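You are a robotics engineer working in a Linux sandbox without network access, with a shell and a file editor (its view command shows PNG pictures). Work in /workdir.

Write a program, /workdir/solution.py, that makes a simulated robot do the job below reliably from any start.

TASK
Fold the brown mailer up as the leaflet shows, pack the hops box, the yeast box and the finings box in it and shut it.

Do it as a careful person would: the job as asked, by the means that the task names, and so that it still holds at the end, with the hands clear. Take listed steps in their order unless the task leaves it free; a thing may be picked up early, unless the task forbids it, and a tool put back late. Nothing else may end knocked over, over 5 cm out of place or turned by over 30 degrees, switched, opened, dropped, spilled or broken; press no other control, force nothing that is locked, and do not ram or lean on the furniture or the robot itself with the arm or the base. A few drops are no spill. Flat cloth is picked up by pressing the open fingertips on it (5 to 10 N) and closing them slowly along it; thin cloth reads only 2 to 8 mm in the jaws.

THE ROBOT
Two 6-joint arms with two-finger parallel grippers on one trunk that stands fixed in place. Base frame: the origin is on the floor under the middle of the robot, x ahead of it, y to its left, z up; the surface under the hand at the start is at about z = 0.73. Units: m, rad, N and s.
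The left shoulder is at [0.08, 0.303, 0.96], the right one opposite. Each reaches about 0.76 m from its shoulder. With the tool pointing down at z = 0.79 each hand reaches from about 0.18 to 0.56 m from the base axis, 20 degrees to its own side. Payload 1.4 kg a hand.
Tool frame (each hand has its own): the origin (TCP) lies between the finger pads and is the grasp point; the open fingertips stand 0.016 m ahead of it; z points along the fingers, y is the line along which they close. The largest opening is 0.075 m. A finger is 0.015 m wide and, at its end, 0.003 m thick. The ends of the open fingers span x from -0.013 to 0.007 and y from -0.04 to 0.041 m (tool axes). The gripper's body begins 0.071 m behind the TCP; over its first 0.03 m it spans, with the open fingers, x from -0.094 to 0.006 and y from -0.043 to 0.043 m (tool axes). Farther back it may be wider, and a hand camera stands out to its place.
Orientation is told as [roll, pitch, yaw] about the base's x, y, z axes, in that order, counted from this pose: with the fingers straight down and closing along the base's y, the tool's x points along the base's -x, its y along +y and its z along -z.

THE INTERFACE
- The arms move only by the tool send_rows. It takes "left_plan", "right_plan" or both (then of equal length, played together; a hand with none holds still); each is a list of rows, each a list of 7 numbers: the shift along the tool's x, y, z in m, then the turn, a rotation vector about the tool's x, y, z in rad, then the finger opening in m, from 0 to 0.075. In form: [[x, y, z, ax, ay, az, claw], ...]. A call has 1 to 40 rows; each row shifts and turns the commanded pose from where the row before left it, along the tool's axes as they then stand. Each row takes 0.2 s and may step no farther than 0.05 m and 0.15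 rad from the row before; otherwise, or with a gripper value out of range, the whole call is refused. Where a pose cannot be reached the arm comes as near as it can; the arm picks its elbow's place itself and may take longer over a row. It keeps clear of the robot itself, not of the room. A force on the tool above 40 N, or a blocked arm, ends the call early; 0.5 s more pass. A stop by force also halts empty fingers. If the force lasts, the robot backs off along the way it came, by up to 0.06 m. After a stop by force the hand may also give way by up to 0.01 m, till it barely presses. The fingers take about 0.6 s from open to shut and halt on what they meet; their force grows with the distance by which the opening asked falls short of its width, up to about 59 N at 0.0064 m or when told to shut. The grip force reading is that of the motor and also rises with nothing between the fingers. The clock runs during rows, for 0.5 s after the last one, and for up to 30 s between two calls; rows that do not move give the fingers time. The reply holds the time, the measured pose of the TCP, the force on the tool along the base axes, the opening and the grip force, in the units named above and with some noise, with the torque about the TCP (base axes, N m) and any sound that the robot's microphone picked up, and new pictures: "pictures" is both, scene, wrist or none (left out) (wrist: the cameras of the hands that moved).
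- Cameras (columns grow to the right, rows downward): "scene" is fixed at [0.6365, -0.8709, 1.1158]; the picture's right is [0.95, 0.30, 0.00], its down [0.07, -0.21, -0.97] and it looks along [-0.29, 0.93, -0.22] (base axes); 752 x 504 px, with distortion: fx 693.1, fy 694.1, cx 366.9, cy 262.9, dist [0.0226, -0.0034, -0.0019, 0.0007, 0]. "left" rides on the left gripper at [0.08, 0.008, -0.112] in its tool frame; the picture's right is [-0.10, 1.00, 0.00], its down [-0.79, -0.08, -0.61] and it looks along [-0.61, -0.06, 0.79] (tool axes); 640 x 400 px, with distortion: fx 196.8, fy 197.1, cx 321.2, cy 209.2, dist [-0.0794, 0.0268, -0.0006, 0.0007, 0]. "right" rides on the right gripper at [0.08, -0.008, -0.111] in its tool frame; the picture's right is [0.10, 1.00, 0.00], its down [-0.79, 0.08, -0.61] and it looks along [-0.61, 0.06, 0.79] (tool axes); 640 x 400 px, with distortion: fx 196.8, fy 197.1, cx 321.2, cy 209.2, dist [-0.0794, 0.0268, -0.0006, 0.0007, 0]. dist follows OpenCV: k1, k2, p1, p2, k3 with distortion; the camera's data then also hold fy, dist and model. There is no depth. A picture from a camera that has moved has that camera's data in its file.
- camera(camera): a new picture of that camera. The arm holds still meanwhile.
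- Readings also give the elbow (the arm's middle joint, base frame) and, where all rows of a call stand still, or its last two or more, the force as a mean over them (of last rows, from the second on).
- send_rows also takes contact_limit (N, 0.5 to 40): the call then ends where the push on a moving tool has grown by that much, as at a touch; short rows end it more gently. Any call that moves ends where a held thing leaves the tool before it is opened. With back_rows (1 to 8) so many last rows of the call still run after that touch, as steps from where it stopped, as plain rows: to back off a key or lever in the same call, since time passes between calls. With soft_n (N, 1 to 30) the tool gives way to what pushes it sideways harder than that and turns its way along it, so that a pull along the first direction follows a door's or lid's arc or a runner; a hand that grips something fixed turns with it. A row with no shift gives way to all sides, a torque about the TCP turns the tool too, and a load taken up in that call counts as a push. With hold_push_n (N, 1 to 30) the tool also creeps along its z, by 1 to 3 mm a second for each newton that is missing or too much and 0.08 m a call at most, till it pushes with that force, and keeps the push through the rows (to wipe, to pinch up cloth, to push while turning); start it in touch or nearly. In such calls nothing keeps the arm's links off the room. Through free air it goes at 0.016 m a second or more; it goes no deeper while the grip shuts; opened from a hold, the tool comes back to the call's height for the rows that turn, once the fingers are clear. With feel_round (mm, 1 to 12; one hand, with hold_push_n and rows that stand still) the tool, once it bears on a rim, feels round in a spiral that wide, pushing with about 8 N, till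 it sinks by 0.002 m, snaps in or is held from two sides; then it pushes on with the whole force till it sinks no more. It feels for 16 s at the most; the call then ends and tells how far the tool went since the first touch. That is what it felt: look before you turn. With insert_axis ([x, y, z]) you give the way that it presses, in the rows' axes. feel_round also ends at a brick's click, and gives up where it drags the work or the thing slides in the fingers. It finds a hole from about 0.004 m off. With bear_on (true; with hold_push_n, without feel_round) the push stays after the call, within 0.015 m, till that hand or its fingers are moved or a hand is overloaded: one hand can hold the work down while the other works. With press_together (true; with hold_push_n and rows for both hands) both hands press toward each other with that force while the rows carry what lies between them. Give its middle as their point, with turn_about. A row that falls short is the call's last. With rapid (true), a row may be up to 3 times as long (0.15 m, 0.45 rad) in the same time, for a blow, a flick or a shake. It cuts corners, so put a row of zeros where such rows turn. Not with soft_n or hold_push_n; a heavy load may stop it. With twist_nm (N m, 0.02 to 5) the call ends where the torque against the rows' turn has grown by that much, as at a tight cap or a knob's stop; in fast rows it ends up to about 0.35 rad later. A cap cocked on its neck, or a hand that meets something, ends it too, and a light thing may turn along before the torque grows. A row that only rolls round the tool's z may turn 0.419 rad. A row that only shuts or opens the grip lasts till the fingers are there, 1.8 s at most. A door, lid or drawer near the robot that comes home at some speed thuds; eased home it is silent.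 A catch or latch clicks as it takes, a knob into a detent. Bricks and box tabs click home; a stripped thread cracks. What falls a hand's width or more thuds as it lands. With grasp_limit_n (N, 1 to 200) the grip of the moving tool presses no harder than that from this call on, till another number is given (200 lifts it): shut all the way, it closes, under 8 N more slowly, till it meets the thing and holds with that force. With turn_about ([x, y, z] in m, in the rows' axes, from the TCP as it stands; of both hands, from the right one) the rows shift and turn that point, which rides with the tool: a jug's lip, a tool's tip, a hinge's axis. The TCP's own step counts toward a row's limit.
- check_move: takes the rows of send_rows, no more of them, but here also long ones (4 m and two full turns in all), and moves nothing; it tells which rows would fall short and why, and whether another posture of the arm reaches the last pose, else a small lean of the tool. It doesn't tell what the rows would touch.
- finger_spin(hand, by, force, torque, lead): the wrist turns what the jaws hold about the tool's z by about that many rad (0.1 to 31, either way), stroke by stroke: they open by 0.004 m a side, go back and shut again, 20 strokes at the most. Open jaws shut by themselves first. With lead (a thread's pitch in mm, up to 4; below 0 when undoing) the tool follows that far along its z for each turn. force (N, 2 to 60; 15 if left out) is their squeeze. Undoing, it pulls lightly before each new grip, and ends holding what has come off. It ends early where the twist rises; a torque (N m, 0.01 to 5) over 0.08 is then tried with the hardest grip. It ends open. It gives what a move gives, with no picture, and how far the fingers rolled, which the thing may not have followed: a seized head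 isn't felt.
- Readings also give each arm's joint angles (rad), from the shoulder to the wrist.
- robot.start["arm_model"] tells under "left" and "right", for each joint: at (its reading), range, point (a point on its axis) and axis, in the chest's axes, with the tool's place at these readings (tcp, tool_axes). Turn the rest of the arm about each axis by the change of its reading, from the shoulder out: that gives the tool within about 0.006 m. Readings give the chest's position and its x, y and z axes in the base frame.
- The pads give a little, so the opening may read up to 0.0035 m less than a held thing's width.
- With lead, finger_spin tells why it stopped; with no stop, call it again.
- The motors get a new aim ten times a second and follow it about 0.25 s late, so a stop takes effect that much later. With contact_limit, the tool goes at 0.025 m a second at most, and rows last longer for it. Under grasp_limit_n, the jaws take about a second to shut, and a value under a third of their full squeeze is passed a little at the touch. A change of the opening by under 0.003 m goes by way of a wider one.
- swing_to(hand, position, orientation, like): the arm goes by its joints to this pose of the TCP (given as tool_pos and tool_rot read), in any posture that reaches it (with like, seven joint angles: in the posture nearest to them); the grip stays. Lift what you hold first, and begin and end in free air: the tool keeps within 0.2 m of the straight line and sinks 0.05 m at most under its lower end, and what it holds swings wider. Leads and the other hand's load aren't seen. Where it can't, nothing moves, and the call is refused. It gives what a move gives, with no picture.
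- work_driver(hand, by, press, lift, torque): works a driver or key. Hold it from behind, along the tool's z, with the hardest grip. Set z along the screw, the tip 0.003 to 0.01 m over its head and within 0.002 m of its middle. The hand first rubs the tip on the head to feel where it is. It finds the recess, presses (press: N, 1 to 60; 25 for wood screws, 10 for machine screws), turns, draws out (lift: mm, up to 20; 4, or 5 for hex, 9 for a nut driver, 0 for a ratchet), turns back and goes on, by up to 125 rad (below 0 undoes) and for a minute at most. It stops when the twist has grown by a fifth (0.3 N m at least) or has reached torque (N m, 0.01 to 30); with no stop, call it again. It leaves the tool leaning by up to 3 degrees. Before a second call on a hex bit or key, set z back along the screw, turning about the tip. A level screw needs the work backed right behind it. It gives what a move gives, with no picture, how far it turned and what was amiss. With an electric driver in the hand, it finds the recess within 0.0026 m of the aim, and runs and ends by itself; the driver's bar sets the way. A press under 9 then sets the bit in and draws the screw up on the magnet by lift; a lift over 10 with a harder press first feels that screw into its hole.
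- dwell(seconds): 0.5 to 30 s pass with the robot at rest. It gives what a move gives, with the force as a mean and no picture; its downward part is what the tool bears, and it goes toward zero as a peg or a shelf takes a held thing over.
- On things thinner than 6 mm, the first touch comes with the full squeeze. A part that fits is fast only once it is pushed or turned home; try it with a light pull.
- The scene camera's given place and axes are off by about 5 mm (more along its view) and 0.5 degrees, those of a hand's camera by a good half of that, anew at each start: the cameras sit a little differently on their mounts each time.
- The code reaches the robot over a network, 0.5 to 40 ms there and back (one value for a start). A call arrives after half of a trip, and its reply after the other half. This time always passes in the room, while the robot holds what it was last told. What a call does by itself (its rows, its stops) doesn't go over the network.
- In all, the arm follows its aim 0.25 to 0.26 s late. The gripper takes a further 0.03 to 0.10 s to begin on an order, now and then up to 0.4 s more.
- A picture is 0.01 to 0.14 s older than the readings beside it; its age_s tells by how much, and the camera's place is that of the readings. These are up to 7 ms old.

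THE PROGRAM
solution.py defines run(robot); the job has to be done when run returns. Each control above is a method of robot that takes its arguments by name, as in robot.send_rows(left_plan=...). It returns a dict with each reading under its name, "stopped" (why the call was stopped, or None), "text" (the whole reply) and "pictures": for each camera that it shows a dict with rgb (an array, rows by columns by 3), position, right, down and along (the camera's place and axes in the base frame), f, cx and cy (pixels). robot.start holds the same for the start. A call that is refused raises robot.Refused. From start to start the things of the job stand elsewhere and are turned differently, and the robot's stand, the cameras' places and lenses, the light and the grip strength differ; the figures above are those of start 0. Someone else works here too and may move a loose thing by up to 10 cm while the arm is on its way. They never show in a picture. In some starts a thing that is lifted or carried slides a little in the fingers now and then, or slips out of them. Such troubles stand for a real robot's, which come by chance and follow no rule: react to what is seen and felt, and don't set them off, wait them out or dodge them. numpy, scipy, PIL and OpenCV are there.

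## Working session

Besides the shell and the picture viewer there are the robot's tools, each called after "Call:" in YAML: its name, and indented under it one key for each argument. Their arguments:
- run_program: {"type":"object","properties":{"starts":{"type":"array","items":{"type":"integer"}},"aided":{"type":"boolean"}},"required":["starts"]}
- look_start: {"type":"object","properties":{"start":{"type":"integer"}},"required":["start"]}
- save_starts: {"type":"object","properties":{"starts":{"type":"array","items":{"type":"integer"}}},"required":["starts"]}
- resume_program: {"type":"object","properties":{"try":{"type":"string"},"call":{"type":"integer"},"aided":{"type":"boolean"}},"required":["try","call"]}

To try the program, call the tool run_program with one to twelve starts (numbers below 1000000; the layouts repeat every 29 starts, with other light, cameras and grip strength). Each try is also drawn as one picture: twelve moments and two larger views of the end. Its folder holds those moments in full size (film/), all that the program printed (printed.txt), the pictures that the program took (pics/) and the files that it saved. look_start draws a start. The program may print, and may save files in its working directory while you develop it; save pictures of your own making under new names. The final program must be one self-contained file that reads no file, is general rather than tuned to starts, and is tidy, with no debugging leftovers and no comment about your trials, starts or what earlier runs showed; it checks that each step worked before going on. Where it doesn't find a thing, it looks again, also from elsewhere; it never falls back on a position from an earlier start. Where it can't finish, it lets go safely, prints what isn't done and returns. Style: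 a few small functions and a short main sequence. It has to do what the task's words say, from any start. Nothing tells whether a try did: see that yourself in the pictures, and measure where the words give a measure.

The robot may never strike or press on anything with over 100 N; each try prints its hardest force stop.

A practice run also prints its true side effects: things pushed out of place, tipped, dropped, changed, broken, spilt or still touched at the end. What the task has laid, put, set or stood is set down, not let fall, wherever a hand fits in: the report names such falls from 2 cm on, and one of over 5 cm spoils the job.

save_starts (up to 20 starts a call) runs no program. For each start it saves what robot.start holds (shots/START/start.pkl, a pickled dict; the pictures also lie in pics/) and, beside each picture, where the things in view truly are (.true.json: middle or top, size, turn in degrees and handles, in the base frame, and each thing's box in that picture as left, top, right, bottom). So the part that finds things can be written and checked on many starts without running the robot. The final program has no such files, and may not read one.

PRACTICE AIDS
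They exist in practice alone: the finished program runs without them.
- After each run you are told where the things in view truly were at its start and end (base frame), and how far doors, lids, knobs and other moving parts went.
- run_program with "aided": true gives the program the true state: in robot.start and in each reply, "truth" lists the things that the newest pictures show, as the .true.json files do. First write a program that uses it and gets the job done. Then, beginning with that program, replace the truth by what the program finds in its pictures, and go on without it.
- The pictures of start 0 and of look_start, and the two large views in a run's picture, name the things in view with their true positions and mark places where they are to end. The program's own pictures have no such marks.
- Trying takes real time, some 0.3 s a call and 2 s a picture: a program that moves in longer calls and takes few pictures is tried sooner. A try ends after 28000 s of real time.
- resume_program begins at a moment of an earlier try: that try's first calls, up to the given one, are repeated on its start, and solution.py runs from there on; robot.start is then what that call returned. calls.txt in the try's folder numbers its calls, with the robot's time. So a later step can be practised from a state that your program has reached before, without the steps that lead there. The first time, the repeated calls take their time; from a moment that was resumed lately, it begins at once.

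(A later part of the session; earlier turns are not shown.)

```bash
cd /workdir && cat src/d_moves.py src/e_fold.py
```

```text
# ---------------------------------------------------------------- basic moves

TRAVEL_HEIGHT = 130
# Places from which the hands look at the mailer: u, v, z, yaw, lean and pitch of the left one.
VIEWS = ((-70, 200, 190, -50, 0, -35), (-30, 190, 230, -80, 0, -15), (-40, 230, 230, -25, -15, -15))


def way_to(rig, side, stop, height=TRAVEL_HEIGHT):
    """Stops that lead up, across and down to a stop."""
    now = rig.arms[side].stop
    return [at_height(now, max(now[2], height)), at_height(stop, max(stop[2], height)), stop]


def travel(rig, stops, height=TRAVEL_HEIGHT, **options):
    rig.move({side: way_to(rig, side, stop, height) for side, stop in stops.items()}, **options)


def rest_stop(rig, side):
    return Mailer((0, rig.lane, 0)).stop(side, 330, 290, 170, -35, 0, -10, 75)


def check_grip(rig, side, least=0.8, most=7):
    if not least < rig.arms[side].opening < most:
        raise Interrupted("the jaws do not hold what they should")


def let_go(rig):
    """Put back a box that is being carried, open the jaws and draw each hand back along its fingers."""
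    for side, arm in rig.arms.items():
        with suppress(Interrupted):
            if arm.way_back and arm.opening > 25:
                rig.move({side: [at_height(arm.stop, max(arm.stop[2], 100)), *arm.way_back]}, speed=80)
        here, arm.way_back = arm.standing(min(arm.opening + 30, 75)), []
        back = np.r_[carry(hand_frame(here), (0, 0, -110 * (here[2] < 185))), here[3:]]
        with suppress(Interrupted):
            rig.move({side: [here] * 3 + [back]}, speed=100, grasp_limit_n=200)


def across(mailer, side, u, v, yaw=0, finger=1, pitch=-15):
    """Stops for a finger that works across the crease at (u, v): so far out from it, so high, leaning so."""
    out = hand_axes(yaw, 0, 0)[:2, 1] * finger

    def stop(distance, z, lean, opening=0, inward=0, down=0):
        return mailer.stop(side, *((u, v) + out * distance), z, yaw, lean * finger, pitch, opening, finger,
                           (*(-out * inward), -down))
    return stop


def land(rig, stops, height=TRAVEL_HEIGHT):
    """Set the fingertips down at these stops; how much higher than expected each hand finds its ground."""
    travel(rig, {side: at_height(stop, stop[2] + 10) for side, stop in stops.items()}, height)
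    rig.move({side: [np.r_[at_height(stop, stop[2] - 0.5)[:7], 0, 0, -4]] for side, stop in stops.items()}, speed=20)
    return {side: np.eye(10)[2] * (rig.arms[side].tip[2, 3] - stop[2]) for side, stop in stops.items()}


def lift_edge(rig, side, flap, length, hold, angle=44, force=10):
    """Bend a flap up off the table by friction on its edge, while the other hand holds the card down."""
    def stop(turn, down):
        return flap(length * cos(turn), length * sin(turn) + 1, 0.6 * turn - 11, 60, force * cos(turn),
                    force * sin(turn) + down) + ground[side]

    ground = land(rig, {side: flap(length + 3, 1, -11, 70), -side: hold})
    rig.move({side: [flap(length - 3, 1, -11, 60, 3, 6) + ground[side], stop(0, 7)], -side: [hold + ground[-side]] * 2})
    rig.move({side: [stop(0, down) for down in (5, 3, 1, -1)]
              + [stop(turn, -1) for turn in (2, 5, *np.linspace(9, angle, 7))]}, speed=30)  #D lifted
    rig.move({side: [flap(length, length * sin(angle), -11, 70), flap(length + 15, length * sin(angle), -11, 70)]})


def hold_down(rig, side, hold, height=TRAVEL_HEIGHT):
    rig.move({side: [hold + land(rig, {side: hold}, height)[side]]})


def bear_on(rig, side, push):
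    """Push on from where the fingertips have got to, harder and harder, till the hand feels this force."""
    arm = rig.arms[side]
    for share in (0.4, 0.8, 0.8, 0.9, 1, 1.1, 1.2, 1.3):
        rig.move({side: [np.r_[arm.tip[:3, 3], arm.stop[3:7], share * push]] * 3}, speed=30)  #D bear
        if np.linalg.norm(rig.reply[arm.name + "_ft_force"]) > np.linalg.norm(push):
            break


def look(rig, mailer, goal=None, sides=SIDES):
    """Find the mailer anew. The goal holds the folds that were worked on, with the angles they should be within."""
    goal = goal or {}
    springy = [name for name in ("back", "lid", "front") if mailer.folds["back"] > 10 and mailer.folds[name]]
    ranges = {name: (mailer.folds[name] - 20, mailer.folds[name] + 20) for name in springy}
    ranges |= {name: (min(low, -4), high + 26) for name, (low, high) in goal.items()}
    hoped = Mailer(mailer.place, mailer.folds | {name: np.mean(limits) for name, limits in goal.items()})
    anchor = Mailer((np.clip(mailer.place[0], 340, 420), np.clip(mailer.place[1], -80, 80), 0))
    pictures = []
    for view in VIEWS:
        rig.move({side: way_to(rig, side, anchor.stop(side, *view, 75), 100) for side in sides}, pictures="wrist")
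        pictures += rig.pictures()
        for side in sides:
            arm = rig.arms[side]
            if arm.adrift or np.linalg.norm(arm.tip[:3, 3] - arm.stop[:3]) > 4:
                rig.swing(side, anchor.stop(side, *view))
        for reach in (40, 144):
            found = max((track(pictures, guess, ranges, reach) for guess in (hoped, mailer)[:1 + bool(goal)]),
                        key=lambda option: merit(pictures, option))
            met, expected = support(pictures, found)
            if met > 0.55 * expected:
                mailer.place, mailer.folds = found.place, found.folds
                report(mailer, met / expected, ranges)  #D
                return
    raise Trouble("the mailer is not to be seen")


def attempt(rig, mailer, goal, step, *arguments):
    """Try a step and look at the outcome; whether the folds are then within their goal."""
    try:
        step(rig, mailer, *arguments)
    except Interrupted:
        note("interrupted", step.__name__)  #D
        let_go(rig)
    look(rig, mailer, goal)
    return all(low <= mailer.folds[name] <= high for name, (low, high) in goal.items())


def achieve(rig, mailer, complaint, goal, step, *arguments, tries=3):
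    if not any(attempt(rig, mailer, goal, step, *arguments) for _ in range(tries)):
        raise Trouble(complaint)


# ---------------------------------------------------------------- folding

# How far ahead of the robot the mailer lies to be tipped, to be folded and packed, and to be shut.
TIPPING_X, WORK_X, SHUTTING_X = 405, 365, 400
SQUARE = (79, 104)


def drag(rig, mailer, place):
    """Drag the flat blank toward a place, under the fingertips of both hands."""
    def stop(side, spot, at, z=4, push=(0, 0, 0)):
        return np.r_[Mailer(at).stop(side, *spot, z)[:3], -70 * side, 0, -10, 0, push]

    def easiest(side):
        return max(((40, 135), (-30, 135), (95, 120), (190, 115)),
                   key=lambda spot: min(0.3, *(rig.arms[side].room(stop(side, spot, at)) for at in (mailer.place, place))))

    def way(side):
        shift = (stop(side, spots[side], place) - stop(side, spots[side], mailer.place))[:2]
        ahead = shift / (np.linalg.norm(shift) + 3)
        lead = np.r_[ahead * 6, np.zeros(8)] + ground[side]
        return [stop(side, spots[side], at, 4, (*ahead * 4, -7)) + lead for at in np.linspace(mailer.place, beyond, 5)]

    spots, beyond = {side: easiest(side) for side in SIDES}, place + np.clip(0.3 * (place - mailer.place), -25, 25)
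    ground = land(rig, {side: stop(side, spots[side], mailer.place) for side in SIDES})
    rig.move({side: way(side) for side in SIDES}, speed=70)  #D dragged
    rig.move({side: [at_height(arm.standing(0), z) for z in (6, 30)] for side, arm in rig.arms.items()})


def slide(rig, mailer, x):
    """Bring the flat blank into the lane, so far ahead of the robot and square to it."""
    place = np.array([x, rig.lane, 0])
    for leeway in np.linspace(1, 2, 7):
        if (np.abs(mailer.place - place) < leeway * np.array([12, 16, 4.5])).all():
            return
        attempt(rig, mailer, {}, drag, place)
    raise Trouble("the blank does not slide into reach")


def at_lid(mailer, side, wall, lid, along, v, lean, pitch, opening, under=0, push=(0, 0, 0)):
    """A stop for jaws that come at the lid from its side, for these slopes of back wall and lid.

    Lean and pitch count as if the lid lay flat; the lower pad is so far under its outer face."""
    u = 61.4 + 69 * cos(wall) + along * cos(lid) + (under + 1.5) * sin(lid)
    z = 1.5 + 69 * sin(wall) + along * sin(lid) - (under + 1.5) * cos(lid)
    angles = Rotation.from_euler("YXY", (-lid, lean, pitch), degrees=True).as_euler("ZXY", degrees=True)
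    return mailer.stop(side, u, v, z, *angles, opening, 1, push)


def lift_wing(rig, mailer, side):
    hold = mailer.stop(-side, 200, 115, 4, -20, -8, -32, push=(0, 0, -17))
    lift_edge(rig, side, across(mailer, side, 200, 87, pitch=-32), 61, hold)


def raise_lid(rig, mailer, side):
    """Lift a wing's edge, slide a finger under it, raise the lid by it and take the wing in the jaws."""
    def under_wing(turn):
        lean, pitch = blend(turn, {10: (-62, -15), 55: (-75, 25)})
        return at_lid(mailer, side, turn, turn, 76, 96, lean, pitch, 50, -3)

    if mailer.folds["back"] < 8 and mailer.folds["wing", side] < 18:
        achieve(rig, mailer, "the lid does not lift", {("wing", side): (9, 40)}, lift_wing, side, tries=4)
    height = np.clip(61 * sin(mailer.folds["wing", side]) - 4, 6.5, 10)
    hold_down(rig, -side, on_base(mailer, -side, -8), 70)
    travel(rig, {side: at_lid(mailer, side, 0, 0, 76, 160, -62, -15, 50, -height - 2)}, 70)
    rig.move({side: [at_lid(mailer, side, 0, 0, 76, v, -62, -15, 50, -height) for v in (154, 98)]}, speed=50)  #D under
    rig.move({side: [under_wing(turn) for turn in np.linspace(5, 58, 8)] + [holding_wing(mailer, side, 53, 60, 15)] * 5})  #D pinched
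    check_grip(rig, side)


def holding_wing(mailer, side, wall, lid, wing, force=0):
    push = (-force * sin(wall), 0, force * cos(wall))
    return opened(at_lid(mailer, side, wall, lid, 76, 96, wing - 90, 25, 3, -9 * sin(wing), push), 0)


def on_base(mailer, side, u):
    return mailer.stop(side, u, 65, 4.5, -90, 0, -30, 66, push=(0, 0, -11))


def on_side_flap(mailer, side):
    return mailer.stop(side, 10, 195, 5, -80, 0, -35, 66, push=(0, 0, -12))


def stand_back_wall(rig, mailer, side):
    """By the wing, fold the back wall far over, from where it springs back nearly upright."""
    raise_lid(rig, mailer, side)
    hold_down(rig, -side, on_side_flap(mailer, -side), 25)
    rig.move({side: [holding_wing(mailer, side, *step) for step in
                     ((70, 70, 12, 2), (90, 90, 5, 2), (108, 108, -5, 3), (122, 114, -15, 4), (138, 106, -15, 6))]}, speed=60)  #D over
    rig.wait(10)
    mailer.folds["wing", side] = 0
    rig.move({side: [holding_wing(mailer, side, wall, wall, -5) for wall in (120, 100, 82)]})
    rig.move({side: [opened(rig.arms[side].stop, 75)] * 3 + [at_lid(mailer, side, 82, 82, 110, 175, -85, 20, 75, 36)]})


def raise_front_wall(rig, mailer, side):
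    """Tip the blank back by its lid, take the front wall between open jaws and bend it up with them."""
    def tipping(slope, off=0):
        return on_lid(mailer, -side, slope, slope + mailer.folds["lid"], 60, 55, off)

    def flap(*where):
        return across(mailer, side, -61.4, 50, -90, -1, -28)(*where)

    def holding(turn):
        return flap(50 * cos(turn), 2 + 50 * sin(turn), turn - 90)

    hold_by_lid(rig, mailer, -side, TIPPING_X)
    release_lid(rig, mailer, -side)
    look(rig, mailer)
    wall = mailer.folds["back"]
    travel(rig, {-side: tipping(wall, 25), side: flap(79, 18, -28, 75)})
    rig.move({-side: [tipping(slope) for slope in np.linspace(wall, 45, 4)]}, speed=60)  #D tipped
    rig.move({side: [flap(68, 17, -32, 75), flap(42, 19, -38, 75)]
              + [flap(*blend(opening, {0: (27, 36), 40: (41, 21), 75: (42, 19)}), -38, opening)
                 for opening in (66, 57, 48, 40, 32, 24, 16, 8, 0, 0, 0)]}, speed=100)  #D pinched
    check_grip(rig, side, 1, 20)
    rig.move({-side: [tipping(60), tipping(wall, 25), rest_stop(rig, -side)], side: [holding(55)] * 3}, speed=100)
    mailer.place = np.array([WORK_X, rig.lane, 0.0])
    rig.move({side: [holding(turn) for turn in (80, 95, 108)]}, speed=60)  #D bent
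    rig.wait(4)
    rig.move({side: [holding(80), holding(60)] + [flap(35, 42, -30, 20)] * 2 + [flap(45, 85, -20, 20)]}, speed=100)


def push_front_wall(rig, mailer, side, peak, force=0):
    """Push the front wall over from outside to this slope, and bear on it there for a while with this force."""
    def behind(turn, force=0):
        return flap(56 * cos(turn) + 5 * sin(turn), 1.5 + 56 * sin(turn) - 4 * cos(turn), -10, 0,
                    force * sin(turn + 20), -force * cos(turn + 20))

    flap = across(mailer, side, -61.4, 22, -90, -1, -20)
    slope = mailer.folds["front"]
    travel(rig, {side: flap(69 * cos(slope) + 20, 54 * sin(slope) - 8, -4)}, 90)
    rig.move({side: [behind(turn, 2 * (turn > 100)) for turn in np.linspace(slope - 10, peak, 9)]}, speed=60)
    if force:
        bear_on(rig, side, behind(peak, force)[7:])
        rig.wait(10)
    rig.move({side: [behind(turn) for turn in np.linspace(peak - 5, 72, 4)] + [at_height(behind(72), 100)]}, speed=100)  #D stood


def stand_front_wall(rig, mailer, side):
    """Fold the front wall far over, from where it springs back upright."""
    hold_by_lid(rig, mailer, -side)
    look(rig, mailer, sides=[side])
    push_front_wall(rig, mailer, side, 140, 18)
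    release_lid(rig, mailer, -side)


def astride(mailer, side):
    """A stop that presses the card down on both sides of where a side's ears stand."""
    return mailer.stop(side, 0, 99, 4.5, 0, 1, -18, 66, push=(0, 0, -11))


def fold_back_ear(rig, mailer, side):
    """Sweep a back ear round to its wall, from where it springs back square."""
    def beside_ear(turn, radius=46):
        out, inward = radius * cos(turn) + 4.5 * sin(turn), radius * sin(turn) - 4.5 * cos(turn)
        u, z = 61.4 + 20 * cos(wall) - inward * sin(wall), 1.5 + 20 * sin(wall) + inward * cos(wall)
        return mailer.stop(side, u, 95 + out, max(z, 16), *blend(turn, {0: (5, -55, -10), 140: (30, -30, -22)}))

    wall = mailer.folds["back"]
    travel(rig, {side: beside_ear(-15, 90)}, 90)
    rig.move({side: [beside_ear(turn) for turn in np.linspace(-25, 156, 13)]}, speed=100)  #D ear
    rig.wait(7)
    rig.move({side: [beside_ear(turn) for turn in (140, 120, 100, 80)] + [beside_ear(65, 70), at_height(beside_ear(70, 85), 90)]})


def fold_front_ear(rig, mailer, side):
    """Take a front ear in the jaws, turn it round to its wall and back till it stands square."""
    def on_ear(turn, opening=0, height=46):
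        yaw = 90 - max(turn, 25)
        out, inward = 36 * cos(turn), 36 * sin(turn)
        u, z = inward * sin(wall) - height * cos(wall) - 61.4, 1.5 + inward * cos(wall) + height * sin(wall)
        angles = Rotation.from_euler("YZY", (wall - 90, yaw, -12), degrees=True).as_euler("ZXY", degrees=True)
        return mailer.stop(side, u, 95 + out, z, *angles, opening)

    wall, start = min(mailer.folds["front"], 84), mailer.folds["front ear", side]
    travel(rig, {side: on_ear(start + 5, 60, 85)}, 100)
    rig.move({side: [on_ear(start + turn, opening) for turn, opening in ((5, 60), (10, 30), (20, 10), (25, 0), (25, 0))]
              + [on_ear(turn) for turn in np.linspace(start + 40, 160, 9)]}, speed=100)  #D ear
    rig.wait(7)
    rig.move({side: [on_ear(turn) for turn in np.linspace(145, 88, 5)] + [on_ear(88, 40)] * 3 + [on_ear(88, 40, 90)]})


def fold_ears(rig, mailer, side):
    hold_down(rig, -side, astride(mailer, -side))
    for name, fold in (("back ear", fold_back_ear), ("front ear", fold_front_ear)):
        if not SQUARE[0] <= mailer.folds[name, side] <= SQUARE[1]:
            fold(rig, mailer, side)


def on_lid(mailer, side, wall, lid, along, v, off=0):
    """A stop for fingertips on the lid's inner face, or so far off it, for these slopes of back wall and lid."""
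    u, z = 57 + 69 * cos(wall) + along * cos(lid) - off * sin(lid), 3 + 69 * sin(wall) + along * sin(lid) + off * cos(lid)
    return mailer.stop(side, u, v, z, -45, 0, -40)


def under_flap(mailer, side, turn, radius=127):
    """A stop for a finger that bears a side flap at this slope."""
    lean, below, opening = blend(turn, {15: (-52, 20, 0), 35: (-44, 14, 0), 60: (-35, 6, 50), 85: (-22, 3, 70)})
    return mailer.stop(side, -3, 98.3 + radius * cos(turn) + below * sin(turn), 1.5 + radius * sin(turn) - below * cos(turn),
                       0, lean, -25, opening, -1, (0, -0.6 * sin(turn), 0.6 * cos(turn)))


def lift_side(rig, mailer, side):
    """Tilt the mailer by the lid to get a finger under a side flap, and bend the flap up off the table."""
    hold = rig.arms[-side].stop
    tilt = at_lid(mailer, -side, 88, 80, 95, 83, -90, 16, 0, -1.5) - holding_lid(mailer, -side, 89, 82)
    travel(rig, {side: mailer.stop(side, -3, 262, 20, 0, -52, -25)}, 100)
    rig.move({-side: [at_height(hold, hold[2]) + tilt]}, speed=60)
    rig.move({side: [under_flap(mailer, side, 16)]}, speed=80)
    rig.move({side: [under_flap(mailer, side, turn) for turn in (26, 32)], -side: [at_height(hold, hold[2]), hold]}, speed=60)
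    rig.move({side: [under_flap(mailer, side, turn) for turn in (45, 58, 72, 58, 45, 30)] + [under_flap(mailer, side, 22, 175)]}, speed=120)


def is_straight(mailer, side):
    """Whether a side flap has not yet been bent over."""
    return mailer.folds["top", side] + mailer.folds["inner", side] < 60


def roll_side(rig, mailer, side):
    """Raise a straight side flap and roll it over the ears, with one finger behind it and one on its end."""
    def on_inner_wall(turn):
        lean, opening, radius = blend(turn, {110: (-20, 70, 52), 150: (-16, 70, 46), 180: (-20, 58, 37),
                                             200: (-14, 51, 42), 225: (-7, 43, 48), 250: (0, 30, 55)})
        return mailer.stop(side, -3, 91.3 + radius * cos(turn) + 2 * sin(turn), 70.5 + radius * sin(turn) - 3 * cos(turn),
                           0, lean, -28, opening, -1, (0, -1.5 * max(sin(turn), 0), 2 * cos(turn)))

    travel(rig, {side: under_flap(mailer, side, 20, 175)}, 100)
    rig.move({side: [under_flap(mailer, side, turn) for turn in np.linspace(20, 95, 9)]
              + [on_inner_wall(turn) for turn in (110, 130, 150, 170)]}, speed=90)  #D raised
    rig.move({side: [on_inner_wall(turn) for turn in np.linspace(185, 248, 8)]}, speed=50)  #D rolled


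def roll_side_again(rig, mailer, side):
    """Take a side flap that has sprung open between the jaws, and bring it over the ears."""
    def on_outer_wall(turn, radius=56, lean=-55, opening=75):
        return mailer.stop(side, -3, 98.3 + radius * cos(turn) + 1.5 * sin(turn), 1.5 + radius * sin(turn) - 1.5 * cos(turn),
                           0, lean, -28, opening, 1)

    slope = max(mailer.folds["outer", side] - 17, 7)
    steps = ((56, -52, 50), (55, -50, 29), (49, -33, 28), (39, -12, 28), (20, 0, 30))
    travel(rig, {side: on_outer_wall(0.8 * slope, 100)}, 150)
    rig.move({side: [on_outer_wall(turn) for turn in np.linspace(slope, 90, 6)]}, speed=90)  #D raised
    rig.move({side: [on_outer_wall(90, *step) for step in steps]}, speed=30)  #D rolled


def astride_wall(mailer, side, z, opening=0, inward=0):
    return mailer.stop(side, -3, 95 - inward, z, 0, 0, -28, opening)


def lock_wall(rig, mailer, side):
    """Squeeze a rolled wall till its tabs are over their slots and stroke them home; whether they click."""
    steps, clicks = [(25, 24, 7), (27, 18, 4), (29, 12, 1)] + [(31, 0, 0)] * 4, rig.clicks
    rig.move({side: [astride_wall(mailer, side, *step) for step in steps]}, speed=10, grasp_limit_n=40)  #D squeezed
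    check_grip(rig, side, 6, 13)
    rig.move({side: [astride_wall(mailer, side, 30, 10.5)] * 2})
    rig.move({side: [astride_wall(mailer, side, 16)]}, speed=6, grasp_limit_n=14)  #D stroked
    return rig.clicks > clicks


def lock_with_front_wall_held(rig, mailer, side):
    """Lock a wall that is in the jaws, while the other hand stands the front wall up so that its ear lies low."""
    def around_front(slope, opening=0, height=48, down=0):
        return mailer.stop(-side, -61.4 - height * cos(slope), 62, height, -90, 90 - slope, -30, opening, push=(0, 0, -down))

    rig.move({side: [astride_wall(mailer, side, 22)]})
    release_lid(rig, mailer, -side)
    travel(rig, {-side: around_front(84, 36, 95)})
    rig.move({-side: [around_front(84, opening) for opening in (36, 0, 0, 0)]}, speed=100)  #D front held
    check_grip(rig, -side)
    rig.move({side: [astride_wall(mailer, side, 22, 24, 7)] * 2, -side: [around_front(84), around_front(92, down=6)]}, speed=20)  #D front upright
    lock_wall(rig, mailer, side)
    rig.move({-side: [around_front(88, 30, height) for height in (48, 48, 48, 100)]})


def fold_side(rig, mailer, side):
    """Fold a side wall while the other hand holds the lid and keeps the back wall upright."""
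    hold_by_lid(rig, mailer, -side)
    look(rig, mailer, sides=[side])
    if mailer.folds["outer", side] < 14 and is_straight(mailer, side):
        lift_side(rig, mailer, side)
        look(rig, mailer, {("outer", side): (14, 40)}, [side])
    if mailer.folds["outer", side] < 80:
        if mailer.folds["front"] < 85:
            push_front_wall(rig, mailer, side, 93)
        lack = holding_lid(mailer, -side, 90, 90) - holding_lid(mailer, -side, mailer.folds["back"], 90)
        rig.move({-side: [rig.arms[-side].stop + lack]}, speed=30)  #D upright
        (roll_side if is_straight(mailer, side) else roll_side_again)(rig, mailer, side)
    else:
        travel(rig, {side: astride_wall(mailer, side, 25, 30)}, 100)
    lock_wall(rig, mailer, side)
    release_lid(rig, mailer, -side)


def build_side(rig, mailer, side):
    """Fold a side wall till it is seen to stand and its tabs are heard to click."""
    wall, clicks = {("outer", side): (82, 98), ("top", side): (30, 150), ("inner", side): (30, 150)}, rig.clicks
    if not any(attempt(rig, mailer, wall, fold_side, side) and rig.clicks > clicks for _ in range(4)):
        raise Trouble("a side wall does not lock")
    mailer.folds |= dict.fromkeys([*wall, ("back ear", side), ("front ear", side)], 90)


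def holding_lid(mailer, side, wall, lid, push=(0, 0, 0)):
    return at_lid(mailer, side, wall, lid, 90, 58, -90, 25, 0, -1.5, push)


def around_lid(mailer, side, wall, lid, v, opening):
    """A stop for jaws that have the lid's plane midway between them."""
    place = at_lid(mailer, side, wall, lid, 90, v, -90, 25, 0, -1.5)[:3]
    angles = at_lid(mailer, side, wall, 84 - opening / 10, 90, v, opening / 7 - 90, 25, 0)[3:6]
    return np.r_[place, angles, opening, 0, 0, 0]


def hold_by_lid(rig, mailer, side, x=WORK_X):
    """Take the lid in the jaws, stand the back wall upright, and by it bring the mailer to its place and press it down."""
    slopes = {0: (90, 84), 75: (mailer.folds["back"], mailer.folds["back"] + mailer.folds["lid"])}
    travel(rig, {side: around_lid(mailer, side, *slopes[75], 170, 75)})
    rig.move({side: [around_lid(mailer, side, *blend(opening, slopes), 58, opening)
                     for opening in (*np.linspace(75, 0, 8), 0, 0)]}, speed=120)
    check_grip(rig, side)
    mailer.place = np.array([x, rig.lane, 0.0])
    lid = 90 + np.clip(mailer.folds["lid"], -8, 0)
    rig.move({side: [holding_lid(mailer, side, 90, lid), holding_lid(mailer, side, 89, lid - 1, (0, 0, -9))]}, speed=60)  #D lid held
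    mailer.folds["back"] = 89


def release_lid(rig, mailer, side):
    rig.move({side: [holding_lid(mailer, side, 86, 84)] + [around_lid(mailer, side, 84, 82, 58, 75)] * 2
              + [around_lid(mailer, side, 78, 74, v, 75) for v in (70, 170)]})


def fold_up(rig, mailer):
    """Stand the back and front walls up, turn their ears in and roll the side walls over them."""
    achieve(rig, mailer, "the back wall does not stand", {"back": (50, 90), "lid": (-30, 10)}, stand_back_wall, LEFT)
    achieve(rig, mailer, "the front wall does not lift", {"front": (28, 80)}, raise_front_wall, RIGHT)
    achieve(rig, mailer, "the front wall does not stand", {"front": (76, 96)}, stand_front_wall, RIGHT)
    for side in (RIGHT, LEFT):
        ears = {(name, side): SQUARE for name in ("back ear", "front ear")}
        achieve(rig, mailer, "the ears do not stay in", ears, fold_ears, side)
    for side in SIDES:
        build_side(rig, mailer, side)
```

```bash
cd /workdir && cat src/f_pack.py src/g_shut.py src/h_main.py src/z_dev.py src/d_survey.py; cat dev/x27.py dev/x21.py; cat nt
```

```text
# ---------------------------------------------------------------- the boxes

# Where along v each box goes in the mailer, in the order of packing.
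BOX_SLOT = {"hops": 51, "finings": -56, "yeast": -5}
# Places from which the hands look for a box: x, y, z, yaw, lean and pitch of the left one.
LOOKOUTS = ((480, 260, 190, 0, 0, -25), (350, 330, 200, 0, 0, -5), (260, 330, 190, 0, 0, 15),
            (190, 450, 190, 40, 0, 12), (420, 340, 200, 40, 0, -15), (520, 240, 200, -45, 0, -25))
CARRY_HEIGHT = 50
BESIDE_LID = 215


def side_for(rig, place):
    return LEFT if place[1] > rig.lane else RIGHT


def heading(arm, place):
    return np.degrees(np.arctan2(place[1] - arm.foot[1, 3], place[0] - arm.foot[0, 3]))


def grasp_for(arm, name, place, goal=None):
    """The easiest stop at which a hand can take a box across its width, and then set it down at a goal."""
    def room(stop):
        ends = [stop] if goal is None else [stop, np.r_[goal[:2], 0, goal[2], 0, stop[5:]]]
        return min(0.12, *(arm.room(at_height(end, z)) for end in ends for z in (5, CARRY_HEIGHT)))

    ahead = heading(arm, place)
    yaw = ahead + (place[2] - ahead + 90) % 180 - 90
    options = sorted(product(range(-24, 25, 8), (0, 5, -5, 9, -9), range(10, -51, -5)),
                     key=lambda option: abs(option[0]) + 3 * abs(option[1]) + abs(option[2] + 25))
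    return max((np.r_[place[:2], 5 + abs(lean) / 3, yaw + skew, lean, pitch, min(BOX_SIZE[name][1] + 24 + abs(skew), 75), 0, 0, 0]
                for skew, lean, pitch in options), key=room)


def beside(rig, side, x, y, pitch=-25, opening=0):
    """A stop at carrying height near a place, with the hand turned straight ahead and clear of the standing lid."""
    y = rig.lane + side * max(side * (y - rig.lane), BESIDE_LID)
    return np.array([np.clip(x, 380, 540), y, CARRY_HEIGHT, 0, 0, pitch, opening, 0, 0, 0], float)


def find_box(rig, name):
    """Look for a box on the table, from one place after another."""
    for lookout in LOOKOUTS:
        stops = {side: Mailer((0, rig.lane, 0)).stop(side, *lookout, 75) for side in SIDES}
        travel(rig, stops, pictures="wrist")
        place = spot_box(rig.pictures(), name)
        if place is not None:
            travel(rig, {side: rest_stop(rig, side) for side in SIDES})
            return place
    raise Trouble(f"the {name} box is not to be seen")


def take_box(rig, side, name, grasp, near):
    """Close the jaws on a box and lift it to a stop near by."""
    width = BOX_SIZE[name][1]
    rig.move({side: [at_height(grasp, 45)]})
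    rig.move({side: [grasp] + [opened(grasp, 0)] * 7}, speed=40, grasp_limit_n=25)
    rig.move({side: [opened(at_height(grasp, 40), 0), opened(near, 0)]}, speed=120)
    check_grip(rig, side, width - 6, width + 4)
    rig.arms[side].way_back = [opened(stop, 0) for stop in (at_height(near, 100), at_height(grasp, 40), grasp)]


def pick(rig, name, place, goal=None):
    """Take a box that was last seen at a place, after a close look at it; the side of the hand that holds it."""
    just_found = None
    for _ in range(6):
        side = side_for(rig, place)
        arm = rig.arms[side]
        grasp = grasp_for(arm, name, place, goal)
        near = beside(rig, side, *grasp[[0, 1, 5, 6]])
        rig.move({side: [rest_stop(rig, side), at_height(near, 70)] + [at_height(grasp, CARRY_HEIGHT)] * 5}, pictures="wrist")
        seen = spot_box(rig.pictures(), name)
        report_box(name, seen, grasp)  #D
        seen = just_found if seen is None else seen
        if seen is not None and np.linalg.norm(seen[:2] - place[:2]) < 20 and abs(sin(seen[2] - place[2])) < 0.3:
            grasp[[0, 1, 3]] += *(seen - place)[:2], (seen[2] - place[2] + 90) % 180 - 90
            with suppress(Interrupted):
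                take_box(rig, side, name, grasp, near)
                return side
        rig.move({side: [arm.standing(75)] * 3 + [at_height(arm.standing(75), CARRY_HEIGHT), near, rest_stop(rig, side)]},
                 grasp_limit_n=200)
        just_found = find_box(rig, name) if seen is None else None
        place = just_found if seen is None else seen
    raise Trouble(f"the {name} box cannot be picked up")


def set_down(rig, side, name, stop, up):
    """Lower the box in a hand to a stop, let it go and rise to another stop."""
    width = BOX_SIZE[name][1]
    rig.arms[side].way_back = []
    check_grip(rig, side, width - 6, width + 4)
    rig.move({side: [stop]}, speed=30)  #D set
    rig.move({side: [opened(stop, width + 5)] * 3 + [opened(up, width + 5)]}, speed=80, grasp_limit_n=200)


def choose_lane(rig, mailer, free):
    """Choose the lane so that the blank has room on the table; how far ahead it is to lie while it is flat."""
    def cost(place):
        x, y = place
        flat = cells_under_blank((x + 12, y, 0)) & (GRID[..., 0] > x - 30)
        return np.sum((flat | cells_in(WORK_X - 60, WORK_X + 70, y - 275, y + 275)) & ~free) + abs(y) - x / 2

    x, rig.lane = min(product(range(265, 326, 10), range(-80, 81, 10)), key=cost)
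    return x


def cells_in(near, far, right, left):
    return cells_under(list(product((near, far), (right, left))))


def cells_under_box(name, place):
    return cells_under(carry(on_table(*place), CORNERS * BOX_SIZE[name]))


def clear_the_way(rig, mailer, boxes, free, x):
    """Set aside each box that the card or the hands would sweep, or that the standing lid would bar the way to."""
    y = rig.lane
    busy = np.any([cells_under_blank(place) for place in np.linspace(mailer.place, (x, y, 0), 9)]
                  + [cells_in(x - 135, TIPPING_X + 75, y - 255, y + 255), cells_in(x + 165, x + 285, y, y + 245),
                     cells_in(WORK_X - 35, WORK_X + 55, y - 300, y + 300)], axis=0)
    for name in sorted(boxes, key=lambda name: -abs(boxes[name][1] - y)):
        for _ in range(3):
            arm = rig.arms[side_for(rig, boxes[name])]
            grasp = grasp_for(arm, name, boxes[name])
            camera = carry(hand_frame(grasp), CAMERA_END)
            barred = abs(grasp[1] - y) < 175 or abs(grasp[5] + 30) > 10 or camera[0] < WORK_X + 150 and abs(camera[1] - y) < 190
            if not barred and not (cells_under_box(name, boxes[name]) & busy).any():
                break
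            others = np.any([cells_under_box(other, place) for other, place in boxes.items() if other != name], axis=0)
            try:
                boxes[name] = park(rig, name, boxes[name], free & ~busy & ~grown(others, 25))
                break
            except Interrupted:
                let_go(rig)
                boxes[name] = find_box(rig, name)


def park(rig, name, place, free):
    """Move a box to the nearest free spot within easy reach; its place there."""
    arm = rig.arms[side_for(rig, place)]
    room = cv2.distanceTransform(np.uint8(free), cv2.DIST_L2, 5) * 5
    reach = np.linalg.norm((GRID - arm.foot[:3, 3])[..., :2], axis=2)
    lack = (np.maximum(50 - room, 0) + np.maximum(BESIDE_LID - arm.side * (GRID[..., 1] - rig.lane), 0)
            + np.maximum(np.abs(reach - 470) - 130, 0) + np.maximum(330 - GRID[..., 0], 0))
    cost = lack ** 2 + np.linalg.norm(GRID[..., :2] - place[:2], axis=2)
    spot = GRID[np.unravel_index(cost.argmin(), cost.shape)]
    goal = np.r_[spot[:2], heading(arm, spot)]
    note("park", name, place, goal, lack.ravel()[cost.argmin()])  #D
    side = pick(rig, name, place, goal)
    stop = np.r_[goal[:2], 5, goal[2], 0, rig.arms[side].stop[5:]]
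    rig.move({side: [at_height(stop, CARRY_HEIGHT), at_height(stop, 20)]}, speed=120)
    set_down(rig, side, name, stop, at_height(stop, CARRY_HEIGHT))
    rig.move({side: [rest_stop(rig, side)]})
    return goal


def put_in(rig, mailer, side, name):
    """Set the box that a hand holds down in the mailer."""
    def inside(z, opening=0):
        rise = max(z - 20, 0)
        return mailer.stop(side, -6 - 0.6 * (pitch + 25) - 0.1 * rise, (v - sin(lean) * rise) * side, z, 0, lean * side, pitch, opening)

    (length, width, _), v, taken = BOX_SIZE[name], BOX_SLOT[name], rig.arms[side].stop[5]
    lean, pitch = v / 5, np.clip(taken, -35, -20)
    floor = 8 + (abs(sin(lean)) * width + abs(sin(pitch - taken)) * length) / 2
    rig.move({side: [mailer.stop(side, -10, BESIDE_LID, CARRY_HEIGHT, 0, 0, pitch), mailer.stop(side, -35, 190, floor + 88, 0, 0, pitch),
                     mailer.stop(side, -35, v * side * 0.7, floor + 88, 0, lean * side, pitch), inside(floor + 78), inside(floor + 18)]}, speed=150)
    set_down(rig, side, name, inside(floor), inside(floor + 18))
    rig.move({side: [inside(95, width)]})


def pack(rig, mailer, name, place):
    """Put a box in the mailer and see from above that it lies there."""
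    for _ in range(3):
        side = pick(rig, name, place)
        attempt(rig, mailer, {}, put_in, side, name)
        above = mailer.stop(side, -12, -15, 140, -90, 0, 0, 75)
        rig.move({side: [at_height(above, 170), above], -side: [rest_stop(rig, -side)] * 2}, pictures="wrist")
        seen = spot_box(rig.pictures(), name, 3)
        report_box(name, seen, mailer.place)  #D
        rig.move({side: [at_height(above, 170), rest_stop(rig, side)]})
        if seen is not None and np.linalg.norm(seen[:2] - mailer.place[:2]) < 80:
            return
        place = find_box(rig, name)
    raise Trouble(f"the {name} box does not stay in the hand")


# ---------------------------------------------------------------- shutting

HALF_SHUT = 33


def on_wing(mailer, side, lid, wing=None, off=0, opening=0, force=0):
    """A stop for jaws on a wing's front corner, or so far off it, for these folds of lid and wing."""
    folds = dict(back=90, lid=lid, wing=wing or min(mailer.folds["wing", side] + 10, 88))
    return mailer.stop_on(side, folds, (210 + 0.77 * off, 127 + 0.64 * off, 1.5), (0, -90, 54), opening, push=(0, 0, -force))


def tuck_wings(rig, mailer):
    """Take both wings in the jaws, turn them in and lower the lid till they are between the side walls."""
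    lid = mailer.folds["lid"] + mailer.folds["back"] - 90
    travel(rig, {side: on_wing(mailer, side, lid, off=60, opening=60) for side in SIDES})
    rig.move({side: [on_wing(mailer, side, lid, opening=opening) for opening in (60, 30, 0, 0, 0, 0)] for side in SIDES},
             speed=100, grasp_limit_n=200)  #D wings pinched
    for side in SIDES:
        check_grip(rig, side)
    mailer.place = np.array([SHUTTING_X, rig.lane, 0.0])
    steps = ((-8, None), (-8, 50), (-3, 75), (3, 94), (12, 94), (20, 94), (30, 94), (42, 94))
    if min(mailer.folds["wing", side] for side in SIDES) > 68:
        steps = ((lid, 94), (30, 94), (42, 94))
    rig.move({side: [on_wing(mailer, side, lid, force=-2)] + [on_wing(mailer, side, *step, force=3) for step in steps]
              for side in SIDES}, speed=60)  #D lowered
    rig.wait(6)
    rig.move({side: [on_wing(mailer, side, HALF_SHUT, 90, force=3)] for side in SIDES}, speed=60)  #D eased
    mailer.folds |= {"back": 90, "lid": HALF_SHUT, ("wing", LEFT): 88, ("wing", RIGHT): 88}


def leave_wing(rig, mailer, side):
    steps = [(HALF_SHUT, 88, 0, opening) for opening in (0, 20, 20, 20)] + [(HALF_SHUT, 88, 38, 20), (30, 50, 52, 20)]
    rig.move({side: [on_wing(mailer, side, *step) for step in steps]})  #D left wing


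def around_wing(mailer, side, lean=-90, opening=62, off=0, force=0):
    """A stop for jaws with the half shut lid on one pad, or so far off it, and the edge of its wing on the other."""
    return mailer.stop_on(side, dict(back=90, lid=HALF_SHUT), (202, 72, -off), (0, lean, 20), opening, 1, (0, 0, -force))


def hold_by_wing(rig, mailer, side):
    """Take the half shut lid and its wing between the jaws."""
    travel(rig, {side: around_wing(mailer, side, -108, 75, 20)})
    rig.move({side: [around_wing(mailer, side, lean, 75) for lean in (-106, -100, -90)]
              + [opened(around_wing(mailer, side, force=force), 50) for force in (0, 0, 0, 0, 7)]},
             speed=60, grasp_limit_n=20)  #D wing held
    check_grip(rig, side, 56, 68)


def release_wing(rig, mailer, side):
    rig.move({side: [around_wing(mailer, side, lean, 75) for lean in (-90, -90, -100, -106)]
              + [around_wing(mailer, side, -108, 75, 20), rest_stop(rig, side)]})  #D alone


def astride_tuck(mailer, side, lid, tuck, along, lean, gap, on_flap=0, on_top=0):
    """A stop with one finger so far along the tuck flap and the other a gap off the lid, and the push on each."""
    opening = np.clip((along * sin(tuck) + 1.5 * (1 - cos(tuck)) + gap) / cos(lid - lean), 30, 75)
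    u = 61.4 - 119.7 * sin(lid) - along * sin(lid + tuck) + 1.5 * cos(lid + tuck)
    z = 70.5 + 119.7 * cos(lid) + along * cos(lid + tuck) + 1.5 * sin(lid + tuck)
    push = (-on_flap * cos(lid + tuck) - on_top * cos(lid), 0, -on_flap * sin(lid + tuck) - on_top * sin(lid))
    return mailer.stop(side, u, 32, z, -90, lean, -30, opening, -1, push)


def fold_tuck(rig, mailer, side):
    """Push the tuck flap over till it lies between the jaws with the lid."""
    steps = ((-3, 51, -15, 20, 0), (14, 51, -15, 20, 4), (27, 50, -15, 20, 4.5), (40, 50, -12, 20, 4.5), (55, 49, -3, 20, 4.5),
             (70, 48, 8, 20, 4.5), (90, 46, 12, 12, 5), (110, 44, 10, 6, 5), (121, 43, 8, 4, 5), (132, 42, 8, 0, 5))
    travel(rig, {side: astride_tuck(mailer, side, HALF_SHUT, -25, 52, -8, 20)}, 240)
    rig.move({side: [astride_tuck(mailer, side, HALF_SHUT, *step) for step in steps]}, speed=60)  #D tuck
    rig.wait(6)
    rig.move({side: [astride_tuck(mailer, side, HALF_SHUT, 130, 42, 8, 0, 0, 1)]})


def on_top(mailer, side, lid, lean=0, opening=70, force=2):
    return mailer.stop(side, 61.4 - 88 * sin(lid) + 1.5 * cos(lid), 32, 72 + 88 * cos(lid), -90, lean, -30, opening, 1, (0, 0, -force))


def lower_lid(rig, mailer, side):
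    """Lower the lid between the jaws till the tuck flap is behind the front wall."""
    steps = ((44, 129, 41, 17), (55, 128, 40, 26), (66, 122, 37, 30), (71, 108, 30, 24))
    rig.move({side: [astride_tuck(mailer, side, *step, 0, 0, 3) for step in steps]}, speed=60)  #D lid
    rig.move({side: [on_top(mailer, side, 72, 12, 55), on_top(mailer, side, 76, 3, 65)]}, speed=40)


def shut_lid(rig, mailer, side):
    """Turn the wings in, then the tuck flap, and press the lid down; a lid that is nearly shut is only pressed."""
    if mailer.folds["lid"] < 48:
        tuck_wings(rig, mailer)
        leave_wing(rig, mailer, -side)
        hold_by_wing(rig, mailer, -side)
        leave_wing(rig, mailer, side)
        fold_tuck(rig, mailer, side)
        release_wing(rig, mailer, -side)
        lower_lid(rig, mailer, side)
    else:
        travel(rig, {side: on_top(mailer, side, 60, force=0), -side: rest_stop(rig, -side)}, 170)
    rig.move({side: [on_top(mailer, side, 84), on_top(mailer, side, 92, force=3)]}, speed=40)  #D pressed
    rig.wait(8)
    rig.move({side: [on_top(mailer, side, 84, force=0), at_height(on_top(mailer, side, 84), 140)]}, speed=60)  #D free


def shut(rig, mailer):
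    """Shut the lid till neither it nor its flaps are seen to stand out."""
    flaps = dict.fromkeys(["lid", "tuck", ("wing", LEFT), ("wing", RIGHT)], (84, 96))
    for _ in range(3):
        attempt(rig, mailer, flaps, shut_lid, LEFT)
        if mailer.folds["lid"] > 85 and min(mailer.folds[name] for name in flaps) > 55:
            return
    raise Trouble("the lid does not stay shut")


# ---------------------------------------------------------------- the job

def prepare(rig):
    """Find everything and make room; the mailer, lying flat in its lane, and the places of the boxes."""
    for side in sorted(SIDES, key=lambda side: -side * rig.arms[side].stop[1]):
        rig.swing(side, np.array([340, 260 * side, 200, 0, 0, -10, 75, 0, 0, 0.0]))
    mailer, pictures = survey(rig)
    bare = map_table(rig, mailer, pictures)
    boxes = {name: spot_box(pictures, name) for name in BOX_SLOT}
    boxes = {name: find_box(rig, name) if place is None else place for name, place in boxes.items()}
    covered = np.any([cells_under_blank(mailer.place)] + [cells_under_box(*box) for box in boxes.items()], axis=0)
    free = bare | grown(covered, 15)
    x = choose_lane(rig, mailer, free)
    note("lane", x, rig.lane)  #D
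    clear_the_way(rig, mailer, boxes, free, x)
    look(rig, mailer)
    slide(rig, mailer, x)
    return mailer, boxes


def run(robot):
    rig, undone = Rig(robot), ["folding the mailer", *(f"packing the {name} box" for name in BOX_SLOT), "shutting it"]
    try:
        mailer, boxes = prepare(rig)
        fold_up(rig, mailer)
        del undone[0]
        for name, place in boxes.items():
            pack(rig, mailer, name, place)
            del undone[0]
        shut(rig, mailer)
        print("The mailer is folded, packed and shut.")
    except (Trouble, robot.Refused) as trouble:
        let_go(rig)
        print(f"Stopped because {trouble}. Not done: {', '.join(undone)}.")

# ---- dev
LOCAL=False
import os,pickle,time,traceback,sys,linecache,itertools
np.set_printoptions(precision=1,suppress=True,linewidth=220)
START=int(os.getcwd().split('start')[-1].split('/')[0]) if 'start' in os.getcwd() else -1
RUN=os.path.basename(os.getcwd())
TN={'front wall':'front','back wall':'back','lid':'lid','tuck flap':'tuck'}
for _s in SIDES:
    for _a,_b in (('front ear','front ear'),('back ear','back ear'),('outer wall','outer'),('wall top','top'),('inner wall','inner'),('lid wing','wing')): TN[SIDE_NAME[_s]+' '+_a]=(_b,_s)
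def short(k): return k[:2].upper() if isinstance(k,str) else SIDE_NAME[k[1]][0]+''.join(w[0] for w in k[0].split())
class D:
    log=[];folds=dict.fromkeys(PANELS,0.0);place=np.zeros(3);tilt=0;z=0;n=0;things={};seen=set();G=np.eye(4);m=None;rig=None;probe='scene';boxes={}
def gauged(t,off=0):
    F=D.G@on_table(t['centre'][0]*1000,t['centre'][1]*1000,t['yaw']+off);return np.r_[F[:2,3],np.degrees(np.arctan2(F[1,0],F[0,0]))]
def note(*a):
    a=[x.round().astype(int) if isinstance(x,np.ndarray) else x for x in a]
    print(D.n,*a,**({} if LOCAL else dict(file=open('notes.txt','a'))))
_take=Rig.take
def take(self,reply):
    _take(self,reply);D.n+=1;D.rig=self;D.seen=set()
    if 'truth' in reply and (reply['pictures'] or LOCAL):
        for t in reply['truth']:
            n=t['name'].replace('brown mailer ','');D.things[n]=t;D.seen.add(TN.get(n,n))
            if n in TN: D.folds[TN[n]]=t['now']
            if n=='brown mailer': D.place=gauged(t,90);D.tilt=t['tilt'];D.z=t['centre'][2]*1000-731
    extra=[l for l in reply['text'].split('\n') if l and not l.startswith(('t:','left_','right_','chest','left joints','right joints','stops so far'))]
    if extra: note('  #',' / '.join(extra).replace('approached as far as the arm can: ','')[:200])
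    D.log.append(dict(n=D.n,t=reply['t'],folds=dict(D.folds),place=D.place,tilt=D.tilt,z=D.z,seen=D.seen,pictures=self.pictures(),tips={s:a.tip for s,a in self.arms.items()},stops={s:a.stop for s,a in self.arms.items()},opening={s:a.opening for s,a in self.arms.items()},force={s:reply[a.name+'_ft_force'] for s,a in self.arms.items()},things=dict(D.things)))
Rig.take=take
_move=Rig.move
def move(self,ways,**kw):
    f=sys._getframe(1);line=linecache.getline(f.f_code.co_filename,next(itertools.islice(f.f_code.co_positions(),f.f_lasti//2,None))[1]);tag=line.partition('#D ')[2].strip()
    if tag and D.probe and 'pictures' not in kw: kw['pictures']=D.probe
    _move(self,ways,**kw)
    if tag: show(self,D.m,tag,*[s for s in SIDES if s in ways or self.arms[s].stop[7:].any()])
Rig.move=move
def show(rig,m,tag,*sides):
    M=np.linalg.inv(on_table(*m.place));out=[]
    for s in sides:
        a=rig.arms[s];out.append('%s e%s w%.0f F%.0f g%.0f'%(a.name[0],(M[:3,:3]@(a.tip[:3,3]-a.stop[:3])).round(0).astype(int),a.opening,np.linalg.norm(rig.reply[a.name+'_ft_force']),rig.reply[a.name+'_finger_force']))
    if 'brown mailer' in D.seen: out+=['m',np.r_[carry(M,[*D.place[:2],0])[:2],D.place[2]-m.place[2]]]+(['tilt',D.tilt] if D.tilt else [])
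    note(' ',tag,*out,' '.join('%s=%.0f'%(short(k),v) for k,v in D.folds.items() if k in D.seen and abs(v)>2.5 and not (k[0] in ('front ear','back ear','outer','top','inner') and abs(v-90)<5)))
def report(m,share,ranges):
    D.m=m;D.log[-1]['m']=(m.place,dict(m.folds))
    note('look t%d %.2f'%(D.rig.reply['t'],share),m.place,*(['err',m.place-D.place] if 'brown mailer' in D.seen else []),' '.join('%s %.0f%s'%(short(k),m.folds[k],'(%+.0f)'%(m.folds[k]-D.folds[k]) if k in D.seen and abs(m.folds[k]-D.folds[k])>2.5 else '') for k in ranges))
    if not LOCAL: pickle.dump(({s:a.__dict__ for s,a in D.rig.arms.items()},D.rig.lane,D.G,D.folds,m.__dict__,D.things),open('state_%d.pkl'%D.n,'wb'))
def report_box(name,seen,ref):
    t=D.things.get(name+' box');e=None
    if seen is not None and name+' box' in D.seen: e=seen-gauged(t);e[2]=(e[2]+90)%180-90
    note(name,seen,'err',e,ref[:7])
def restore(robot,run,n):
    import glob
    rig=Rig(robot);m=D.m=Mailer((0,0,0));A,rig.lane,D.G,D.folds,m.__dict__,D.things=pickle.load(open(glob.glob('/workdir/runs/%03d_start%d/state_%d.pkl'%(run,START,n))[0],'rb'))
    for s in SIDES: rig.arms[s].__dict__.update(A[s])
    D.n=n-1;rig.take(robot.start);return rig,m
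_survey=survey
def survey(rig):
    m,P=_survey(rig);D.m=m
    if 'brown mailer' in D.things: D.G=np.eye(4);D.G=on_table(*m.place)@np.linalg.inv(on_table(*gauged(D.things['brown mailer'],90)));D.place=m.place.copy()
    pickle.dump(({s:a.trim for s,a in rig.arms.items()},m.place,[freeze(p) for p in P]),open('/workdir/cache/cal2_%d.pkl'%START,'wb'))
    for e in D.log: e['pictures']=[]
    return m,P
def freeze(p): return dict(rgb=p.rgb,lens=p.lens,distortion=p.distortion,mount=p.camera(),name=p.arm.name if p.arm else 'scene')
job=run
def run(robot):
    try: trial(robot)
    except Exception: traceback.print_exc(limit=-2)
    pickle.dump([{**e,'pictures':[freeze(p) for p in e['pictures']]} for e in D.log],open('log.pkl','wb'))
def restore_cal(robot):
    rig=Rig(robot);tr,pl,P=pickle.load(open('/workdir/cache/cal2_%d.pkl'%START,'rb'));m=D.m=Mailer(pl)
    class Frozen(Picture):
        def camera(s): return s.mount
    Q=[]
    for d in P:
        p=Frozen.__new__(Frozen);p.__dict__.update(d,arm=rig.arms[1 if d['name']=='left' else -1]);Q.append(p)
    for s in SIDES: rig.arms[s].trim=tr[s];rig.arms[s].restart(75)
    return rig,m,Q,map_table(rig,m,Q)


# Views of the flat blank: a sideways shift of both hands, then x, y, z, yaw, lean and pitch of the left one.
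SURVEY = ((0, -10, 190, 220, -35, 0, -15), (0, -30, 170, 170, 0, -10, 0), (-80, 20, 140, 90, -80, 0, -25),
          (-90, 60, 140, 130, -40, -20, -20), (-70, -30, 140, 80, 20, -30, 0), (0, 30, 150, 70, -90, 10, 0),
          (80, 80, 150, 90, 0, -25, -15), (90, -20, 140, 130, -70, -15, -10), (70, 40, 140, 80, -20, 0, 8),
          (0, -20, 150, 70, 10, -5, -25), (0, 50, 170, 150, -60, 15, 5), (0, 160, 170, 180, -70, 0, -20),
          (0, 150, 270, 190, 0, 0, -25), (0, 0, 330, 190, 0, 0, -5))


def sight_blank(picture, mailer):
    """The sighting of the flat blank in a picture; it is sought all over the table if it is not where expected."""
    guess = Mailer(mailer.place)
    for _ in range(2):
        camera, covariance, agreeing = place_camera(picture, guess)
        if agreeing > 110:
            mailer.place = guess.place
            return picture, np.linalg.inv(on_table(*guess.place)) @ camera, covariance
        search([picture], guess, 210, 54, 15)
    return None


def survey(rig):
    """Look at the flat blank from many postures, to learn where it lies and where the hands truly are."""
    mailer, pictures, sightings = Mailer((340, 0, 0)), [], []
    for _ in range(3):
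        for shift, u, v, z, *angles in SURVEY:
            anchor = Mailer((np.clip(mailer.place[0], 330, 360), np.clip(mailer.place[1], -50, 50), 0))
            stops = {side: anchor.stop(side, u, v + shift * side, z, *angles, opening=75) for side in SIDES}
            rig.move({side: [stop] * 2 for side, stop in stops.items()}, pictures="wrist")
            pictures += rig.pictures()
            sightings += filter(None, (sight_blank(picture, mailer) for picture in pictures[-2:]))
            if 0 < len(sightings) < 6:
                calibrate(rig, mailer, sightings)
        if len(sightings) > 12 and calibrate(rig, mailer, sightings) < 1:
            return mailer, pictures
        pictures, sightings = [], []
    raise Trouble("the flat mailer is not to be seen")
def trial(robot):
    rig,m=restore(robot,67,129);side=LEFT;D.n=139
    for a in rig.arms.values(): a.restart(0)
    arm=rig.arms[side];arm.step(astride_wall(m,side,16))
    rig.arms[-1].step(pickle.load(open('/workdir/runs/067_start3/log.pkl','rb'))[138]['stops'][-1])
    lock_with_front_wall_held(rig,m,side)
def trial(robot):
    if not LOCAL: return job(robot)
    rig,m=begin(robot);slide(rig,m,OPT.get('x1',325));fold_up(rig,m)
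    if OPT.get('boxes'):
        for n in BOX_SLOT: pack(rig,m,n,spot_box(0,n))
    shut(rig,m)
#!/bin/bash
cat /workdir/runs/$1/notes.txt | sed 's/ [rl] e\[[^]]*\] w2 F[0-9]* g[0-9]*//; s/; the commanded pose is now the measured one//; s/(the readings are from after the stop)//; s/  */ /g' | cut -c1-${W:-150}
```

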